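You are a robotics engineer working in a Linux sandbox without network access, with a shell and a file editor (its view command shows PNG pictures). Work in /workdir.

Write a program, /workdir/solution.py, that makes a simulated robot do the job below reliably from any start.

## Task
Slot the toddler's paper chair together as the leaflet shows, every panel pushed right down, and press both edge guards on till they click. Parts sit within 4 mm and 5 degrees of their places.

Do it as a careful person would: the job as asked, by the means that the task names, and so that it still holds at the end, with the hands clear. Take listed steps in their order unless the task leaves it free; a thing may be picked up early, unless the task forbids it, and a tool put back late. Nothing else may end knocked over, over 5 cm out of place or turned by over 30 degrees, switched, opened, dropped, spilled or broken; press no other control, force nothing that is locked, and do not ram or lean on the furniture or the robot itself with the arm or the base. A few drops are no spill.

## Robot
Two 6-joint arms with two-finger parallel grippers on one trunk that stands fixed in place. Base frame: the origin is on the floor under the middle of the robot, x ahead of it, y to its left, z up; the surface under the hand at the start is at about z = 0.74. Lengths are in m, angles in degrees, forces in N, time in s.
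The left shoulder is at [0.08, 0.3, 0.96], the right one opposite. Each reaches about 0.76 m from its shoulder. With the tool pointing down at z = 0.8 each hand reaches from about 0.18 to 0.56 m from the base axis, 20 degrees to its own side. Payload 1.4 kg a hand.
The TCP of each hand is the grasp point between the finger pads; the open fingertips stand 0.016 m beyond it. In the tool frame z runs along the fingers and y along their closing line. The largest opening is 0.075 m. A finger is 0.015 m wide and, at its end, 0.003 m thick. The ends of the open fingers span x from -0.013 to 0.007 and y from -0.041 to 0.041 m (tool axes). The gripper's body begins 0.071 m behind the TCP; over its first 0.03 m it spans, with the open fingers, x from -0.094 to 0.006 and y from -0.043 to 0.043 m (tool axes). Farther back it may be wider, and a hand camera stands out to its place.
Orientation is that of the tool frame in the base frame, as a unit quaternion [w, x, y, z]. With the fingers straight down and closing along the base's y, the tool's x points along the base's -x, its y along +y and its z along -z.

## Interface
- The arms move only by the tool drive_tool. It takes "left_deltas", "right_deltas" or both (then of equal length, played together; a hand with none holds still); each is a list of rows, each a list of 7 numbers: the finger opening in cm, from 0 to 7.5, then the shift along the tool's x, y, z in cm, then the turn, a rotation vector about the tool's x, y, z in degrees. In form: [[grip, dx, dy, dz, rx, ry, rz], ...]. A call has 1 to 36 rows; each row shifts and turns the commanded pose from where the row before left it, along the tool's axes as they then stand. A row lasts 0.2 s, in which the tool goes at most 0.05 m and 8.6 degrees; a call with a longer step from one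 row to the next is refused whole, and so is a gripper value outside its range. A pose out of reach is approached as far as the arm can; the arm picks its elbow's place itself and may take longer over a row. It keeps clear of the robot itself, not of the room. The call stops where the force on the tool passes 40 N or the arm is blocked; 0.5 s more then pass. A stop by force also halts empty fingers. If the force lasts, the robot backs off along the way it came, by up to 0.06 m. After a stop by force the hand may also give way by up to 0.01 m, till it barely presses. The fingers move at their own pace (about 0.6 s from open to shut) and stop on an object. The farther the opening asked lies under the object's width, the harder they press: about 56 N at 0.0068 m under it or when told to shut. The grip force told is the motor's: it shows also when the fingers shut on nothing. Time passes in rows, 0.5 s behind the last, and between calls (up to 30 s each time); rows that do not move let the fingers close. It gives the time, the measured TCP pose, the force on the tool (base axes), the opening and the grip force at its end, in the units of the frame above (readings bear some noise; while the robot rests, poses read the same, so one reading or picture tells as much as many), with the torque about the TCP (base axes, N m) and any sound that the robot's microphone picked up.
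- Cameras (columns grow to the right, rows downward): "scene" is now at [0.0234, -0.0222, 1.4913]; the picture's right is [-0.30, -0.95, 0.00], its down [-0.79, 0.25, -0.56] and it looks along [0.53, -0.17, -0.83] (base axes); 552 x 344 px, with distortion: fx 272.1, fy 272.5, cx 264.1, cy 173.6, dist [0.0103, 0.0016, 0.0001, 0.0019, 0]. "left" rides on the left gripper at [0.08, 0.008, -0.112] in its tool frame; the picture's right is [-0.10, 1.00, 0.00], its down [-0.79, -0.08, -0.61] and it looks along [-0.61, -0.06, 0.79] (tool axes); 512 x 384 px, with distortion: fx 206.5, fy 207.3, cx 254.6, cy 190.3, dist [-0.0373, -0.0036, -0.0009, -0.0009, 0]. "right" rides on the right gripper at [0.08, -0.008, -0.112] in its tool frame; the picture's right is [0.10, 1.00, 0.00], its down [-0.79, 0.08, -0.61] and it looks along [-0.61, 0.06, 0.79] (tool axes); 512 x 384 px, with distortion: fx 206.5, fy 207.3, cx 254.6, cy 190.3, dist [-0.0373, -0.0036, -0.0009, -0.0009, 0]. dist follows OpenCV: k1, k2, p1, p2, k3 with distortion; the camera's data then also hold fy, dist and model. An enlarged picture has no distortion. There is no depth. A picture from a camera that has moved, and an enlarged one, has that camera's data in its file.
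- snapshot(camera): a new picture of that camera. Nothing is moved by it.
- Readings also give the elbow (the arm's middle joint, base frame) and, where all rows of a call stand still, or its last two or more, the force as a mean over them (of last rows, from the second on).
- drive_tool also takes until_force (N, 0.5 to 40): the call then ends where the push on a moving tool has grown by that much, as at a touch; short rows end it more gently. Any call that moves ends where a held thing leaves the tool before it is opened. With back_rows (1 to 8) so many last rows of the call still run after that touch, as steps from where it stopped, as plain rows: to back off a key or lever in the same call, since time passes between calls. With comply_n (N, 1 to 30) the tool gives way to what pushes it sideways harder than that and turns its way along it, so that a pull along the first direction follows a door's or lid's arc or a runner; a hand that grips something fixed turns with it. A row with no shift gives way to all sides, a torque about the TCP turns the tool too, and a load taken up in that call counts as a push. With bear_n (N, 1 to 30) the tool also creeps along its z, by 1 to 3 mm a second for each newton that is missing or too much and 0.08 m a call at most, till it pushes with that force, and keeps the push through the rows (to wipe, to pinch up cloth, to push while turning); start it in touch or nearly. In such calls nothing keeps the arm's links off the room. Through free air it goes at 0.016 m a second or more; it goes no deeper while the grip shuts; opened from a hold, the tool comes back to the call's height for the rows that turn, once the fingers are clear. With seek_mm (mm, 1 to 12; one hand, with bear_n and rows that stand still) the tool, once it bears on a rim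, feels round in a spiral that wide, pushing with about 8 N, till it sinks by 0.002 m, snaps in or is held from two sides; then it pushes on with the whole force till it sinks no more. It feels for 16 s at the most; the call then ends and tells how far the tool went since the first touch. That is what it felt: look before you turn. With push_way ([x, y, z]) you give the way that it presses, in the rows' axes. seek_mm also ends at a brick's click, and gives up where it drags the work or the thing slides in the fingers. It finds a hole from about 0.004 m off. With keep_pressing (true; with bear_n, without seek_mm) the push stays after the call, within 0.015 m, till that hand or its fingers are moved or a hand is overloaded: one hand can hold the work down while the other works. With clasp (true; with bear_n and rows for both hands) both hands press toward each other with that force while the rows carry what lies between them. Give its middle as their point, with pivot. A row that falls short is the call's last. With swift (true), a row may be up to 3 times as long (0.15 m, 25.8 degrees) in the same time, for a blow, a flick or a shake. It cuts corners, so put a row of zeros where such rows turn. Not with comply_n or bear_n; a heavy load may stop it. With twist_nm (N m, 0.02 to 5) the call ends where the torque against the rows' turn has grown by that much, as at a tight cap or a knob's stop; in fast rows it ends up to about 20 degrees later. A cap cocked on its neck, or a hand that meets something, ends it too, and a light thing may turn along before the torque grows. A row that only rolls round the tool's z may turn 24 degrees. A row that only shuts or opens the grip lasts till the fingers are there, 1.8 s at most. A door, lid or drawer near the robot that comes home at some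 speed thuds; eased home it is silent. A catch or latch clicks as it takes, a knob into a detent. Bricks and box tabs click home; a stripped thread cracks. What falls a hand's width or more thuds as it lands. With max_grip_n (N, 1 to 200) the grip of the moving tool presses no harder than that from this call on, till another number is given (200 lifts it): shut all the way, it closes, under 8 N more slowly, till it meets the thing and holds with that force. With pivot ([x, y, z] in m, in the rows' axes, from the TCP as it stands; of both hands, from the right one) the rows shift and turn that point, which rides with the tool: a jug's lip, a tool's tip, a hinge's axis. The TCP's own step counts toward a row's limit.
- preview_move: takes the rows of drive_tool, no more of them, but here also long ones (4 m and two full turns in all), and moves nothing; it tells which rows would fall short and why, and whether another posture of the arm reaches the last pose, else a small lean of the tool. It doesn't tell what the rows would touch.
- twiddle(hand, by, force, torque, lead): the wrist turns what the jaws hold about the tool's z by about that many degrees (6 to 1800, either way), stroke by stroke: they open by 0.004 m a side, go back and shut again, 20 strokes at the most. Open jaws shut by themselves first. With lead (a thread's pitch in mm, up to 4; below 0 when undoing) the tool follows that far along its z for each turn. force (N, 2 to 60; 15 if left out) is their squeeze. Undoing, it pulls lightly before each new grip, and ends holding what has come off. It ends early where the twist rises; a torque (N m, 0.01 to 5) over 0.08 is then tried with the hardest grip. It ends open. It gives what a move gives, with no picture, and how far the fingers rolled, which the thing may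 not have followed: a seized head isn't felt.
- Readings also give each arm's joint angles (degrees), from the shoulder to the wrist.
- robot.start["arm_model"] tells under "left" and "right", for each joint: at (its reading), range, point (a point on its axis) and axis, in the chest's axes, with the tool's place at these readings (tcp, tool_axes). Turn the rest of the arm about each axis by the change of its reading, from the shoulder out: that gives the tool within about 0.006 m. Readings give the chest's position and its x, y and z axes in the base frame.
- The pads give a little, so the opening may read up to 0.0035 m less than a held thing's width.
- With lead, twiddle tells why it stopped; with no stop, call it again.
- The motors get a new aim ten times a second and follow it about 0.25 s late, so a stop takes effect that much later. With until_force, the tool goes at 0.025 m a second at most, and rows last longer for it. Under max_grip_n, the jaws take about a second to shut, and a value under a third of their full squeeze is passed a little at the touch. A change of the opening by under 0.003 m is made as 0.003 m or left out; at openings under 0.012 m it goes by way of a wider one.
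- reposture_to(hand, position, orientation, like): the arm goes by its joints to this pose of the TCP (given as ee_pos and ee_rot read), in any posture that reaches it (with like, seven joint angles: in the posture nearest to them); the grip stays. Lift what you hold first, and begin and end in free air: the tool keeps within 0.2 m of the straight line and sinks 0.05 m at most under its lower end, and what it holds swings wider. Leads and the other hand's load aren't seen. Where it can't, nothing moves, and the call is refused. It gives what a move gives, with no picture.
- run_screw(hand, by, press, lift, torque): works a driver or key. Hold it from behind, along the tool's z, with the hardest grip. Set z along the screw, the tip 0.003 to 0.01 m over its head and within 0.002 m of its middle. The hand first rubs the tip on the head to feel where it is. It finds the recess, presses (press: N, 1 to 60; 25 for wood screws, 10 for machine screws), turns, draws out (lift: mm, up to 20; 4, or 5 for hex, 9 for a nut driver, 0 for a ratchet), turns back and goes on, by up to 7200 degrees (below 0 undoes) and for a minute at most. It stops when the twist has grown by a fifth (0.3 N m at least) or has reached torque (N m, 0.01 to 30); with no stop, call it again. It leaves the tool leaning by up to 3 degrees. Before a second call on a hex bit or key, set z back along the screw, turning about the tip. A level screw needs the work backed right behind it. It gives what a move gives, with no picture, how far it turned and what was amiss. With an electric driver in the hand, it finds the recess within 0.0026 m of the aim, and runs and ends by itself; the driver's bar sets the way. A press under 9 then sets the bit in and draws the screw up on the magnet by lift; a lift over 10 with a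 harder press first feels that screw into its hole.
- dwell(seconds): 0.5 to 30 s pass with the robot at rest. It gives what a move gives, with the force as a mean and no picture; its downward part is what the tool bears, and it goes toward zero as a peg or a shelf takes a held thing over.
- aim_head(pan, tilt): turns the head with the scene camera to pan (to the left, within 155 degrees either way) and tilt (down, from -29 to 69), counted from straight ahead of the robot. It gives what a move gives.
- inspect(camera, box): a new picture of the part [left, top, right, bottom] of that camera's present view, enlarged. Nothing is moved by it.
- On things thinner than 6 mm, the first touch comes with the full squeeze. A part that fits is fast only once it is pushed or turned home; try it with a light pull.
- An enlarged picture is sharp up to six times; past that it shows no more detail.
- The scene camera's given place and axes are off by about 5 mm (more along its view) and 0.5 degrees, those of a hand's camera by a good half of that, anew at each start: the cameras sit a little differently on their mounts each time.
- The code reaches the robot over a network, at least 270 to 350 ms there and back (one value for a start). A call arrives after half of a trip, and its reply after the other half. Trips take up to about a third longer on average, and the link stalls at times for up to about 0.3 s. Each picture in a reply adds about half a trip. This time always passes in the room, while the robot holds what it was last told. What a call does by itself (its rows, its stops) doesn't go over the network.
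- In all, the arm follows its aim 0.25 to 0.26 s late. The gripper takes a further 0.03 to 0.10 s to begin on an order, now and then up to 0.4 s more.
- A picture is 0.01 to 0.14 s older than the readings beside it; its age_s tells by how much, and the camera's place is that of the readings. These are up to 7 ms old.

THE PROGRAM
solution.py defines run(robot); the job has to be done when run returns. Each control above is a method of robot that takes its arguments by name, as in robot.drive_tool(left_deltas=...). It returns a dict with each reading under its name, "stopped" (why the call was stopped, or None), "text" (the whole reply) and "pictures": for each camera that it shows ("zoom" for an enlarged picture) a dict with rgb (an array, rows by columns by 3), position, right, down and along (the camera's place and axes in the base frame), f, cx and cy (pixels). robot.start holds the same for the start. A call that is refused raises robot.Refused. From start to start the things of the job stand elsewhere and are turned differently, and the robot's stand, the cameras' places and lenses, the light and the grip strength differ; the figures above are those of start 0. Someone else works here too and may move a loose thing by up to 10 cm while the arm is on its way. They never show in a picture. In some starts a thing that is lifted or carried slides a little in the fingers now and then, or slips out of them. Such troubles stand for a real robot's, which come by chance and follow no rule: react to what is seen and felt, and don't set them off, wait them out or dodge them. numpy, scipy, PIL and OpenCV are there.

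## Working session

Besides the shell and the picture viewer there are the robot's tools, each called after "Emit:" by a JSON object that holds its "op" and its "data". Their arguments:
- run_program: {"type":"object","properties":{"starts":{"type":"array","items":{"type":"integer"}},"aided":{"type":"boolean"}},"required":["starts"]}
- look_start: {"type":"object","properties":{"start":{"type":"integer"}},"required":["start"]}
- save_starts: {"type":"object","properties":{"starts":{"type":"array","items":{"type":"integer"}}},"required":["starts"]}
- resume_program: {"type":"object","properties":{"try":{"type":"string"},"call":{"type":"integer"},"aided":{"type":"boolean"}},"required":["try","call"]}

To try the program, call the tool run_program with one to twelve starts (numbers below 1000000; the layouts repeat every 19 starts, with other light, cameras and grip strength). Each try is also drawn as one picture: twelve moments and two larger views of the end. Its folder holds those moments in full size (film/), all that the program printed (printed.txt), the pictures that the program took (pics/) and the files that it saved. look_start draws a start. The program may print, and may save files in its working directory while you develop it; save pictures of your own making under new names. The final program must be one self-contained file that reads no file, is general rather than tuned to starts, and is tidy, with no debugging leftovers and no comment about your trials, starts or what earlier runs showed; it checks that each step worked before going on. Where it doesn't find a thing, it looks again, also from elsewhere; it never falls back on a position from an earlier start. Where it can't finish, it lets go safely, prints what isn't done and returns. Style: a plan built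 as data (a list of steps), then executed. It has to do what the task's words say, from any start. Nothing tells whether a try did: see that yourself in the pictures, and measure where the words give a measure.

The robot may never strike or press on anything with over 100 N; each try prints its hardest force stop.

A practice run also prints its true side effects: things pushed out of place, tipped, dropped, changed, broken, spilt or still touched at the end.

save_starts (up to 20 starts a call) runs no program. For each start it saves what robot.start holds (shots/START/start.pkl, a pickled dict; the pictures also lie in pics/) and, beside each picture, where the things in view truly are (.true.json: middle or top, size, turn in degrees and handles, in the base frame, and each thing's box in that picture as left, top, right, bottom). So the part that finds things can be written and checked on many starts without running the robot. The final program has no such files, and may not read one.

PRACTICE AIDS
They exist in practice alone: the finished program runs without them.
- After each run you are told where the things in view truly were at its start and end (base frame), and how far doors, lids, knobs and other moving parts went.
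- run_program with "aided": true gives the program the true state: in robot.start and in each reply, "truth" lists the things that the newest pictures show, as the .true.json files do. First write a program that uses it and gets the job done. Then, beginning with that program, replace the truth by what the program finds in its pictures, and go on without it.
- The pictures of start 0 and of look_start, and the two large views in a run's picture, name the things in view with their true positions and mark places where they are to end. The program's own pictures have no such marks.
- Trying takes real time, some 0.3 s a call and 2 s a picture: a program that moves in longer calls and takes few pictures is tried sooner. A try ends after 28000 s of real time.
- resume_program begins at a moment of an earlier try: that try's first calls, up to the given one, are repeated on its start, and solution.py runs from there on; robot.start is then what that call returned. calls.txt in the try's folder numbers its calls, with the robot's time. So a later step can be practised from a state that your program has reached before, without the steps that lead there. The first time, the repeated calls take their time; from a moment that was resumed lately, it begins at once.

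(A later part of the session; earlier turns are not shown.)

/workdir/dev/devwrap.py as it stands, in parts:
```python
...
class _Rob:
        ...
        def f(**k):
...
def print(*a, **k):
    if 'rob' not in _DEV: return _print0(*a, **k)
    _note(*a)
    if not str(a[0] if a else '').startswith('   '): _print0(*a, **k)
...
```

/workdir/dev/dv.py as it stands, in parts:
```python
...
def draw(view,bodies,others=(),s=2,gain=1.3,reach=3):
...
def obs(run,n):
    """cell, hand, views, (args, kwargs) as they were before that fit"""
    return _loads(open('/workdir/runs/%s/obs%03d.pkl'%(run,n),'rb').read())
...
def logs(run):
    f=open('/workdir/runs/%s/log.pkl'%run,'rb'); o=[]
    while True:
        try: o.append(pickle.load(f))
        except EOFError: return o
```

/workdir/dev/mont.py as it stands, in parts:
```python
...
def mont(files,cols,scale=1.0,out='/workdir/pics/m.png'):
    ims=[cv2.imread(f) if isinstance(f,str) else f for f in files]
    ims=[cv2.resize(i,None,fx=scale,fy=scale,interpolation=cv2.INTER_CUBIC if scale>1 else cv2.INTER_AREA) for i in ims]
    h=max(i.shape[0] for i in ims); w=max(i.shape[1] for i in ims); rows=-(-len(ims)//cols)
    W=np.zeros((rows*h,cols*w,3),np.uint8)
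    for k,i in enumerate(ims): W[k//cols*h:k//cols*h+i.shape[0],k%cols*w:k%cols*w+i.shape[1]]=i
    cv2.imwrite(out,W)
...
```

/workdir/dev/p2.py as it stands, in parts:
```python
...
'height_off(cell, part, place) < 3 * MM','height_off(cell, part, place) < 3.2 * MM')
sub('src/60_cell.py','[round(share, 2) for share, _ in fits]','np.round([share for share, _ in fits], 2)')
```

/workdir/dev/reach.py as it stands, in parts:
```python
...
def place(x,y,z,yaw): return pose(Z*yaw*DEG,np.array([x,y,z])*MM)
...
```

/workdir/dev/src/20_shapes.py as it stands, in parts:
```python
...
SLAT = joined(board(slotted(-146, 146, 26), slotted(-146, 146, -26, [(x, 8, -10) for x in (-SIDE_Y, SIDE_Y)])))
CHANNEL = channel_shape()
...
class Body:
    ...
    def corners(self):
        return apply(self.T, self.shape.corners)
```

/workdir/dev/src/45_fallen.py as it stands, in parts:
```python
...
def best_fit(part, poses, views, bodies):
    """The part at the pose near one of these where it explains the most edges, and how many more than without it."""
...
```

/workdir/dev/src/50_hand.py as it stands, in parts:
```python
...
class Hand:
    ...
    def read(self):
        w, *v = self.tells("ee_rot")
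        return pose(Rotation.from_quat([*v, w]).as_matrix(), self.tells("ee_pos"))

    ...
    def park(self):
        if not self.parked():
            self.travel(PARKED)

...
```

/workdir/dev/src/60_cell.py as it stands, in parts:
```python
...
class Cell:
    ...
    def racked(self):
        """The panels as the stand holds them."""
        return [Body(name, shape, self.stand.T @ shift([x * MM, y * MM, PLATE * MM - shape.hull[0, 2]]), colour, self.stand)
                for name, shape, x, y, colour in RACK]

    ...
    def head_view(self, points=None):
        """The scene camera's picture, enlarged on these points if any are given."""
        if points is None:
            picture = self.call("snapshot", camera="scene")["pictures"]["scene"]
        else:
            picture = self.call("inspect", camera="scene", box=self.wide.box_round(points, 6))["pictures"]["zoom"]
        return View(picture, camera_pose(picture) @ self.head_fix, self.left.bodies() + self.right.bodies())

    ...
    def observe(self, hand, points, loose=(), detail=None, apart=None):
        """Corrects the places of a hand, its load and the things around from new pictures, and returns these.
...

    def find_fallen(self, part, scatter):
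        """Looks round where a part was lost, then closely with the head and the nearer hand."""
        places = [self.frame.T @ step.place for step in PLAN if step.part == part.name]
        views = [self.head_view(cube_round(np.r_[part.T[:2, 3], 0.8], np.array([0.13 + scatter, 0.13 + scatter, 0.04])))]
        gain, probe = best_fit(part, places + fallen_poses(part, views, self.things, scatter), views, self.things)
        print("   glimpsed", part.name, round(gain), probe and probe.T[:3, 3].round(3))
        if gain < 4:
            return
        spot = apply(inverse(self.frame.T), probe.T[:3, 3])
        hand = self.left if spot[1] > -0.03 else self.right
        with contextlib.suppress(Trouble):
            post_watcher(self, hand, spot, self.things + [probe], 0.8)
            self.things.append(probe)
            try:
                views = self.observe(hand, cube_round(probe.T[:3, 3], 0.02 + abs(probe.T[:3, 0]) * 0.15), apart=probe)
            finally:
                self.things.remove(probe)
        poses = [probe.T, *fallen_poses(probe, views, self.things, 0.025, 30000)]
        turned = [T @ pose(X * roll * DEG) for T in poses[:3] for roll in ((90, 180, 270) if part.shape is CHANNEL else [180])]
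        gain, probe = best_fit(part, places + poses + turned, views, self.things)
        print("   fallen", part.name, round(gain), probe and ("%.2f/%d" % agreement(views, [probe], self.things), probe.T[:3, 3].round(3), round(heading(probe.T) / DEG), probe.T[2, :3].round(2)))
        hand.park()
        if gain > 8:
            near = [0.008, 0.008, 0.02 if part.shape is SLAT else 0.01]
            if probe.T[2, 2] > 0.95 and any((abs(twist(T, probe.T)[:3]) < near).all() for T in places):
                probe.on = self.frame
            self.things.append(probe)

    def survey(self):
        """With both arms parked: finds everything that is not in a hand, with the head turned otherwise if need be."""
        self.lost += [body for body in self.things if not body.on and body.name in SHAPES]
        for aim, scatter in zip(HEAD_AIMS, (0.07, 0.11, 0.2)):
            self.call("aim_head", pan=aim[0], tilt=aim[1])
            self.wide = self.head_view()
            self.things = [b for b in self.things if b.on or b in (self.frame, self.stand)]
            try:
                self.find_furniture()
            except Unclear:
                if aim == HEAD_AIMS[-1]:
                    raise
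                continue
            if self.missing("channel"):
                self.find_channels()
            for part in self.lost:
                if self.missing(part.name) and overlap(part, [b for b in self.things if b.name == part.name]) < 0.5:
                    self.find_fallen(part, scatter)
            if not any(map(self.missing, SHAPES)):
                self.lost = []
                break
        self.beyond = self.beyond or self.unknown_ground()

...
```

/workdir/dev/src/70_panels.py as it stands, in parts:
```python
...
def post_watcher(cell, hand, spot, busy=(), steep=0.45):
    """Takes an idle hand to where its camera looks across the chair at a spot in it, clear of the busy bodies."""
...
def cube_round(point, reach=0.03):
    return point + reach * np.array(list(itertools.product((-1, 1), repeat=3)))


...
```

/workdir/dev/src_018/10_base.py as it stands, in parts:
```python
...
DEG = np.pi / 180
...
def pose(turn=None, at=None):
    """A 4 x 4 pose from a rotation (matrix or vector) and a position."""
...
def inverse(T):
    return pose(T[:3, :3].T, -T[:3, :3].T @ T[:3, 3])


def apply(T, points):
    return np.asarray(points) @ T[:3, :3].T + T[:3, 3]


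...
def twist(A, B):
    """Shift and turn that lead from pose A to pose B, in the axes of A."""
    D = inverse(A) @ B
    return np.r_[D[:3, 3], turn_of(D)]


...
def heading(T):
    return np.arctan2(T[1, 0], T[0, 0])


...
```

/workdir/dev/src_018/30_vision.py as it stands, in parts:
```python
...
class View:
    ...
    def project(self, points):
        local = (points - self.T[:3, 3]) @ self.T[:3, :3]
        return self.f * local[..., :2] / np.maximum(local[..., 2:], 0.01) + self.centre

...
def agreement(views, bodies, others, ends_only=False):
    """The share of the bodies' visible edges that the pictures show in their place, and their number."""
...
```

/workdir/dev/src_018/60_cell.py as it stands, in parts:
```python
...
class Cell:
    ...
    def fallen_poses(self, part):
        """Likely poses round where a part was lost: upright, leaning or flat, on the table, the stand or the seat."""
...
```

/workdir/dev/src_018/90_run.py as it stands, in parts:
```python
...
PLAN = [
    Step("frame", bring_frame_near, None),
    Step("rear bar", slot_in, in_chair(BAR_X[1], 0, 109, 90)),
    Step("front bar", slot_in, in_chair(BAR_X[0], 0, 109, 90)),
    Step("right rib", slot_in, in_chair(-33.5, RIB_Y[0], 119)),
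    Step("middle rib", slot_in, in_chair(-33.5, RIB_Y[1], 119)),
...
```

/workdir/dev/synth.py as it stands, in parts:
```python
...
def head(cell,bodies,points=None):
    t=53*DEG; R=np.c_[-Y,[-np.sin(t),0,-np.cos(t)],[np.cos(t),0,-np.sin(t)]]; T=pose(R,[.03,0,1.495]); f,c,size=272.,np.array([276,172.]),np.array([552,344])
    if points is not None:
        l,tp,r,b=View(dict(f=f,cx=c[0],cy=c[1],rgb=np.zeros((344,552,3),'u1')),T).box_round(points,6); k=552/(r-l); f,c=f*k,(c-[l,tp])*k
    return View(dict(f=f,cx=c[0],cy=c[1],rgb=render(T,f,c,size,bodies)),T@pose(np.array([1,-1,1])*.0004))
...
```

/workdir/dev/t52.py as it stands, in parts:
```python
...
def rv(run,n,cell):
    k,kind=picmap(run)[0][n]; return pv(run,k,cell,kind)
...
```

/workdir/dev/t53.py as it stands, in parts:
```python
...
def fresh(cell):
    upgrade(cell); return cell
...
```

View /workdir/pics/m.png

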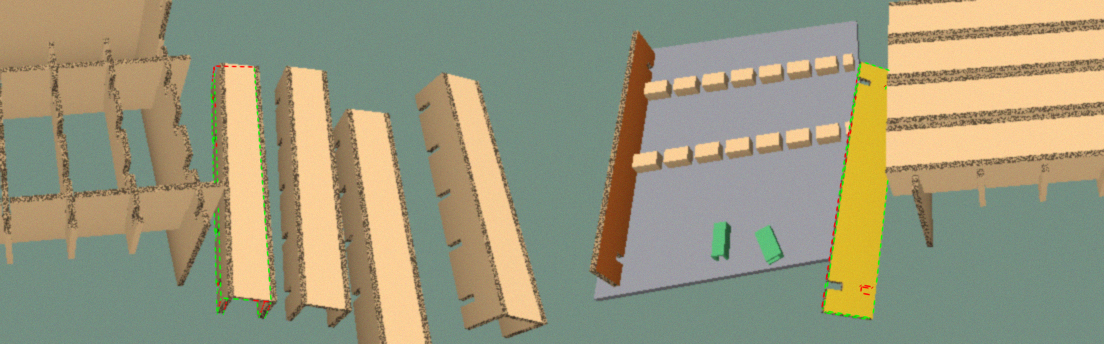

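```bash
cd /workdir/dev; python3 - <<'E'
from ed import sub
s=open('src/60_cell.py').read()
a=s.index('    def find_fallen'); b=s.index('    def survey')
s=s[:a]+'''    def look_from_aside(self, part):
        """Pictures of a part that is not among the known things yet, by the nearer hand and the head."""
        spot = apply(inverse(self.frame.T), part.T[:3, 3])
        hand = self.left if spot[1] > -0.03 else self.right
        self.things.append(part)
        try:
            post_watcher(self, hand, spot, self.things, 0.8)
            return self.observe(hand, part.corners(), apart=part)
        except Trouble:
            return [self.head_view(part.corners())]
        finally:
            self.things.remove(part)
            hand.park()

    def find_fallen(self, part, scatter):
        """Looks round where a part was lost, and then closely at the likeliest place."""
        places = [self.frame.T @ step.place for step in PLAN if step.part == part.name]
        slots = places + [body.T for body in self.racked() if body.name == part.name]
        views = [self.head_view(cube_round(np.r_[part.T[:2, 3], 0.8], np.array([0.13 + scatter, 0.13 + scatter, 0.04])))]
        gain, probe = best_fit(part, slots + fallen_poses(part, views, self.things, scatter), views, self.things)
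        print("   glimpsed", part.name, round(gain), probe and probe.T[:3, 3].round(3))
        if gain > 4:
            views = self.look_from_aside(probe)
            gain, probe = best_fit(part, [probe.T, *slots, *fallen_poses(probe, views, self.things, 0.025, 30000)], views, self.things)
        if gain > 4:
            gain, probe = best_fit(part, [probe.T @ pose(X * roll * DEG) for roll in (0, 90, 180, 270)], views, self.things)
        if gain > 8:
            print("   fallen", part.name, round(gain), "%.2f/%d" % agreement(views, [probe], self.things), probe.T[:3, 3].round(3), round(heading(probe.T) / DEG), probe.T[2, :3].round(2))
            near = [0.008, 0.008, 0.02 if part.shape is SLAT else 0.01]
            if probe.T[2, 2] > 0.95 and any((abs(twist(T, probe.T)[:3]) < near).all() for T in places):
                probe.on = self.frame
            self.things.append(probe)

'''+s[b:]
open('src/60_cell.py','w').write(s)
E
(timeout 570 python3 t54.py 3 4 6 7 > /tmp/l_a.txt 2>&1 &) ; timeout 570 python3 t54.py 3 3 8 9 > /tmp/l_b.txt 2>&1; sleep 25; cat /tmp/l_a.txt /tmp/l_b.txt | cut -c1-220
```

```text
4 21 channel table low level up [ 0.42 -0.23  0.77] p0 r0 near 9    fallen channel 47 0.79/236 [ 0.416 -0.228  0.763] -7 [ 0.   -0.12  0.99]
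6 21 channel table low level up [ 0.46 -0.38  0.77] p0 r0 near 10    fallen channel 30 0.65/217 [ 0.461 -0.379  0.763] 0 [ 0.   -0.17  0.99]
{'good': 40, 'near': 2} 436
3 36 green slat table low level lean [0.39 0.27 0.76] p6 r107 wrong 57    fallen green slat 66 0.74/184 [0.409 0.279 0.768] 20 [ 0.11 -0.95  0.3 ]
8 21 channel table low level up [ 0.39 -0.15  0.77] p0 r0 near 10    fallen channel 26 0.73/185 [ 0.39  -0.149  0.762] -2 [-0.   -0.14  0.99]
8 27 channel table mid pitched flat [ 0.38 -0.12  0.88] p21 r80 none 9000    glimpsed channel -57 [0.318 0.043 0.877]
9 27 channel table low level up [ 0.55 -0.32  0.77] p0 r0 near 8    fallen channel 30 0.72/257 [ 0.554 -0.32   0.764] -9 [ 0.   -0.12  0.99]
{'good': 38, 'wrong': 1, 'near': 2, 'none': 1} 432
```

```bash
cd /workdir/runs; grep -hE "^   channel \[" 017*/notes.txt 018*/notes.txt | awk '{print $(NF-1)}' | cut -d/ -f1 | sort | uniq -c | awk '{printf "%s:%s ",$2,$1}'; echo; grep -n "chan" 016_start54/notes.txt | head -30 | cut -c1-150; grep -iE "chan" 016_start54/printed.txt | head
```

```text
0.21:2 0.24:1 0.31:1 0.42:1 0.51:1 0.56:1 0.73:1 0.78:2 0.79:4 0.80:6 0.81:5 0.82:12 0.83:11 0.84:8 0.85:2 0.86:4 0.87:2 0.88:1 0.90:4 0.91:6 0.92:6 0.93:14 0.94:26 0.95:14 0.96:13 0.97:2 0.98:5 
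87:   #### 6 channel
92:channel: the fingers did not close on the channel
106:   #### 7 channel
110:channel: the fingers did not close on the channel
114:channel: the fingers did not close on the channel
118:channel: the fingers did not close on the channel
122:channel: the fingers did not close on the channel
123:Not done: channel, channel, channel, green slat, yellow slat, red slat, guard, guard, whole chair
channel: the fingers did not close on the channel
channel: the fingers did not close on the channel
channel: the fingers did not close on the channel
channel: the fingers did not close on the channel
channel: the fingers did not close on the channel
Not done: channel, channel, channel, green slat, yellow slat, red slat, guard, guard, whole chair
```

```bash
cd /workdir/dev; cat > t56.py <<'E'
from t53 import *
run='016_start54'; L=logs(run); os_=sorted(int(f[-7:-4]) for f in glob.glob('/workdir/runs/%s/obs*.pkl'%run))
ims=[]
for i,(n,name,k,r,_) in enumerate(L):
    if name=='aim_head' and n>5:
        o=next((o for o in os_ if o>n),None)
        if not o or len(ims)>7: break
        cell=fresh(obs(run,o)[0]); j=i+4
        while L[j][1]=='inspect':
            v=rv(run,L[j][0],cell); ch=[b for b in cell.things if b.shape is CHANNEL and not b.on]; j+=1
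            c=min(ch,key=lambda b:np.linalg.norm(v.project(b.T[:3,3])-v.size/2)); rest=[b for b in cell.things if b is not c]
            t=min((t for t in L[j-1][3]['truth'] if 'chan' in t['name']),key=lambda t:np.linalg.norm(c.T[:3,3]-t['centre']))
            fits=[best_fit(c,[c.T@pose(X*r*DEG)],[v],rest) for r in(0,90,180,270)]
            print(n,L[j-1][0],'true tilt',round(t['tilt']),[(round(g),p and '%.2f/%d'%agreement([v],[p],rest)) for g,p in fits])
            if t['tilt']>30: ims+=[draw(v,[p],rest,1) for g,p in fits if p]
mont(ims[:4],2)
E
python3 t56.py
```

```text
27 31 true tilt 0 [(54, '0.94/160'), (0, None), (0, None), (1, '0.63/185')]
27 32 true tilt 0 [(43, '0.91/141'), (0, None), (0, None), (-12, '0.52/147')]
27 33 true tilt 0 [(43, '0.92/161'), (-35, '0.51/279'), (0, None), (-11, '0.59/182')]
27 34 true tilt 12 [(36, '0.96/100'), (-15, '0.52/181'), (0, None), (0, None)]
208 212 true tilt 0 [(53, '0.93/160'), (0, None), (0, None), (-3, '0.62/185')]
208 213 true tilt 0 [(70, '0.95/161'), (0, None), (0, None), (2, '0.55/182')]
208 214 true tilt 0 [(45, '0.92/141'), (-18, '0.52/235'), (0, None), (0, None)]
208 215 true tilt 12 [(35, '0.95/100'), (0, None), (0, None), (-11, '0.52/145')]
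262 266 true tilt 0 [(95, '0.97/163'), (0, None), (0, None), (38, '0.63/172')]
262 267 true tilt 90 [(9, '0.66/155'), (69, '0.88/245'), (0, None), (15, '0.68/185')]
262 268 true tilt 0 [(31, '0.90/103'), (0, None), (0, None), (-9, '0.53/139')]
284 288 true tilt 0 [(96, '0.98/163'), (0, None), (0, None), (36, '0.62/169')]
284 289 true tilt 90 [(9, '0.66/155'), (66, '0.87/245'), (0, None), (12, '0.66/184')]
284 290 true tilt 0 [(33, '0.92/103'), (0, None), (0, None), (-6, '0.55/139')]
303 307 true tilt 0 [(92, '0.95/163'), (0, None), (0, None), (38, '0.63/169')]
303 308 true tilt 90 [(8, '0.65/155'), (67, '0.87/245'), (0, None), (14, '0.67/184')]
303 309 true tilt 0 [(35, '0.94/103'), (0, None), (0, None), (-10, '0.53/139')]
```

```bash
cd /workdir/dev; wc -l src/*.py; cat src/10_base.py src/20_shapes.py
```

```text
    73 src/10_base.py
   130 src/20_shapes.py
   340 src/30_vision.py
   153 src/40_arm.py
   139 src/45_fallen.py
   312 src/50_hand.py
   294 src/60_cell.py
   289 src/65_grips.py
   214 src/70_panels.py
   128 src/75_slats.py
   266 src/80_guards.py
    89 src/85_frame.py
    95 src/90_run.py
  2522 total
"""Slots the toddler's paper chair together and presses its two edge guards on.

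Every part is found by fitting its outline to pictures of the head and hand cameras.
The same fit tells where a hand and what it holds truly are, and steers them.
"""
import collections
import contextlib
import functools
import itertools

import cv2
import numpy as np
from scipy.spatial.transform import Rotation

cv2.setNumThreads(1)

MM = 0.001
DEG = np.pi / 180
X, Y, Z = np.eye(3)


# ---------------------------------------------------------------- poses

def pose(turn=None, at=None):
    """A 4 x 4 pose from a rotation (matrix or vector) and a position."""
    T = np.eye(4)
    if turn is not None:
        turn = np.asarray(turn, float)
        T[:3, :3] = turn if turn.ndim == 2 else cv2.Rodrigues(turn)[0]
    if at is not None:
        T[:3, 3] = at
    return T


def shift(at):
    return pose(None, at)


def inverse(T):
    return pose(T[:3, :3].T, -T[:3, :3].T @ T[:3, 3])


def apply(T, points):
    return np.asarray(points) @ T[:3, :3].T + T[:3, 3]


def turn_of(T):
    return Rotation.from_matrix(T[:3, :3]).as_rotvec()


def twist(A, B):
    """Shift and turn that lead from pose A to pose B, in the axes of A."""
    D = inverse(A) @ B
    return np.r_[D[:3, 3], turn_of(D)]


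def moved(T, step):
    return T @ pose(step[3:], step[:3])


def heading(T):
    return np.arctan2(T[1, 0], T[0, 0])


def unit(v):
    return v / np.maximum(np.linalg.norm(v, axis=-1, keepdims=True), 1e-12)


def spread(shift_mm, turn_deg):
    """Standard deviations of a pose, each given once or per axis."""
    return np.r_[np.broadcast_to(shift_mm, 3) * MM, np.broadcast_to(turn_deg, 3) * DEG]


# ---------------------------------------------------------------- shapes (given in mm)

class Shape:
    """Solid boxes, and short pieces of the edges that a camera may see."""

    def __init__(self, boxes, edges=(), piece=9.0, skin=4.0):
        self.skin = skin * MM  # how deep within the boxes an edge may lie
        self.boxes = np.array(boxes, float).reshape(-1, 3, 2).transpose(0, 2, 1) * MM
        self.hull = np.array([self.boxes[:, 0].min(0), self.boxes[:, 1].max(0)])
        self.corners = np.array(list(itertools.product(*self.hull.T)))
        random, sizes = np.random.default_rng(0), self.boxes[:, 1] - self.boxes[:, 0]
        which = random.choice(len(sizes), 48, p=sizes.prod(1) / sizes.prod(1).sum())
        self.inside = self.boxes[which, 0] + sizes[which] * random.uniform(0.1, 0.9, (48, 3))
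        lines = [np.linspace(a, b, int((b - a) / 0.018) + 2) for a, b in self.hull.T + [2 * MM, -2 * MM]]
        self.balls = np.array([(*p, 2 * MM) for p in itertools.product(*lines)
                               if any(v in (line[0], line[-1]) for v, line in zip(p, lines))])
        pieces = []
        for a, b, face1, face2 in edges:
            count = max(1, round(np.linalg.norm(b - a) / piece))
            pieces += [(a + (b - a) * (k + 0.5) / count, 0.42 * (b - a) / count, face1, face2) for k in range(count)]
        pieces = np.array(pieces, float).reshape(-1, 4, 3)
        self.middle, self.half, self.faces = pieces[:, 0] * MM, pieces[:, 1] * MM, pieces[:, 2:]
        self.at_end = (abs(self.middle[:, 0]) > self.hull[1, 0] - 4 * MM) & (abs(unit(self.half)[:, 0]) < 0.8)


def slotted(x0, x1, z, slots=()):
    """The corners of a level rim; each slot is (middle, width, height of its end)."""
    rim = [(x0, z)]
    for x, width, end in slots:
        rim += [(x - width / 2, z), (x - width / 2, end), (x + width / 2, end), (x + width / 2, z)]
    return rim + [(x1, z)]


def board(top, bottom, middle=0.0, axes=(X, Y, Z), thick=6.0, chamfer=3.0, rims=None):
    """Boxes and edges of a board cut along two rims; rims limits its edges to a range of heights."""
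    along, across, up = axes
    boxes, edges, outline = [], [], []
    cuts = sorted({x for x, _ in top + bottom})
    for a, b in zip(cuts, cuts[1:]):
        low, high = ([z for x, z in rim if x <= a][-1] for rim in (bottom, top))
        ends = [along * a + across * (middle - thick / 2) + up * low, along * b + across * (middle + thick / 2) + up * high]
        boxes.append(np.sort(ends, axis=0).T)
    corners = np.array(top + bottom[::-1], float)
    for before, corner, after in zip(np.roll(corners, 1, 0), corners, np.roll(corners, -1, 0)):
        into, out = unit(corner - before), unit(after - corner)
        convex = into[0] * out[1] < into[1] * out[0]
        outline += [corner - chamfer * into, corner + chamfer * out] if convex and chamfer else [corner]
    points = np.array(outline) @ [along, up] + across * middle
    ways = unit(np.roll(outline, -1, 0) - outline)
    normals = np.c_[-ways[:, 1], ways[:, 0]] @ [along, up]
    side = across * thick / 2
    for k, (a, b) in enumerate(zip(points, np.roll(points, -1, 0))):
        if rims and max(a @ up, b @ up) > rims:
            continue
        edges.append((a - side, a + side, normals[k - 1], normals[k]))
        if np.linalg.norm(b - a) > 4.5:
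            edges += [(a + s * side, b + s * side, normals[k], s * across) for s in (-1, 1)]
    return boxes, edges


def block(x, y, z):
    return board(slotted(*x, z[1]), slotted(*x, z[0]), sum(y) / 2, thick=y[1] - y[0], chamfer=0)


def joined(*pieces, **options):
    return Shape([b for boxes, _ in pieces for b in boxes], [e for _, edges in pieces for e in edges], **options)


SEAT, SEAT_TOP = 154.0, 160.0
SIDE_Y = 120.0
BAR_X = (-108.5, 41.5)
RIB_Y = (-60.0, 0.0, 60.0)
CHANNEL_X = (-108.5, -58.5, -8.5, 41.5)
SLAT_X = (83.5, 105.5, 127.5)
SLAT_FOOT = (186.0, 240.0, 294.0)
POST_TOP = 344.0
PLATE = 9.0


def frame_shape():
    notch = SEAT - 25
    top = slotted(-148.5, 69.5, SEAT, [(-129.5, 8, notch), (BAR_X[0], 8, SEAT - 45), (-83.5, 16, notch),
                                       (-33.5, 16, notch), (16.5, 16, notch), (BAR_X[1], 8, SEAT - 45),
                                       (62.5, 8, notch)])
    for x0, x1, z, x, foot in zip((69.5, 92.5, 114.5), (92.5, 114.5, 148.5), (214, 268, POST_TOP), SLAT_X, SLAT_FOOT):
        top += slotted(x0, x1, z, [(x, 8, foot)])
    sides = [board(top, slotted(-148.5, 148.5, 0), y) for y in (-SIDE_Y, SIDE_Y)]
    back = board(slotted(-117, 117, BACK_TOP), slotted(-117, 117, 0), BACK_X, (Y, X, Z), chamfer=0)
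    return joined(*sides, back)


def channel_shape():
    foot = slotted(-146, 146, -26.5, [(x, 8, -4.5) for x in range(-120, 121, 60)])
    legs = [board(slotted(-146, 146, 26.5), foot, y, rims=20) for y in (-21, 21)]
    top = block((-146, 146), (-24, 24), (20.5, 26.5))
    upper = [e for e in top[1] if min(e[0][2], e[1][2]) > 26]
    ends = [(np.array([x, y, -23.5]), np.array([x, y, 26.5]), np.sign(x) * X, np.sign(abs(y) - 21) * np.sign(y) * Y)
            for x in (-146, 146) for y in (-24, -18, 18, 24)]
    return joined(*legs, (top[0], upper + ends))


def guard_shape():
    profile = board(slotted(-6.3, 6.3, 8.3), slotted(-6.3, 6.3, -8.3, [(0, 7.2, 4.3)]), 0, (Y, X, Z), 35.6, 0)
    return joined(profile, piece=4.0, skin=0.1)


BACK_X, BACK_TOP = 143.5, 260.0
FRAME = frame_shape()
BAR = joined(board(slotted(-146, 146, 45, [(x, 8, 10) for x in RIB_Y]),
                   slotted(-146, 146, -45, [(x, 8, 0) for x in (-SIDE_Y, SIDE_Y)])))
RIB = joined(board(slotted(-108, 108, 35, [(-96, 8, 10), (-50, 16, 10), (0, 16, 10), (50, 16, 10), (96, 8, 10)]),
                   slotted(-108, 108, -35, [(x, 8, 0) for x in (-75, 75)])))
SLAT = joined(board(slotted(-146, 146, 26), slotted(-146, 146, -26, [(x, 8, -10) for x in (-SIDE_Y, SIDE_Y)])))
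CHANNEL = channel_shape()
GUARD = guard_shape()
STAND = joined(block((-155, 155), (-140, 140), (0, PLATE)),
               *(block((x - 8, x + 8), (max(y - 13, -135), min(y + 13, 135)), (PLATE, 25))
                 for x in (-12, 84) for y in range(-136, 137, 34)))


class Body:
    """A thing at a pose; on is the body that it is slotted into, or the hand that holds it."""

    def __init__(self, name, shape, T, colour="brown", on=None):
        self.name, self.shape, self.T, self.colour, self.on = name, shape, T, colour, on

    def corners(self):
        return apply(self.T, self.shape.corners)
```

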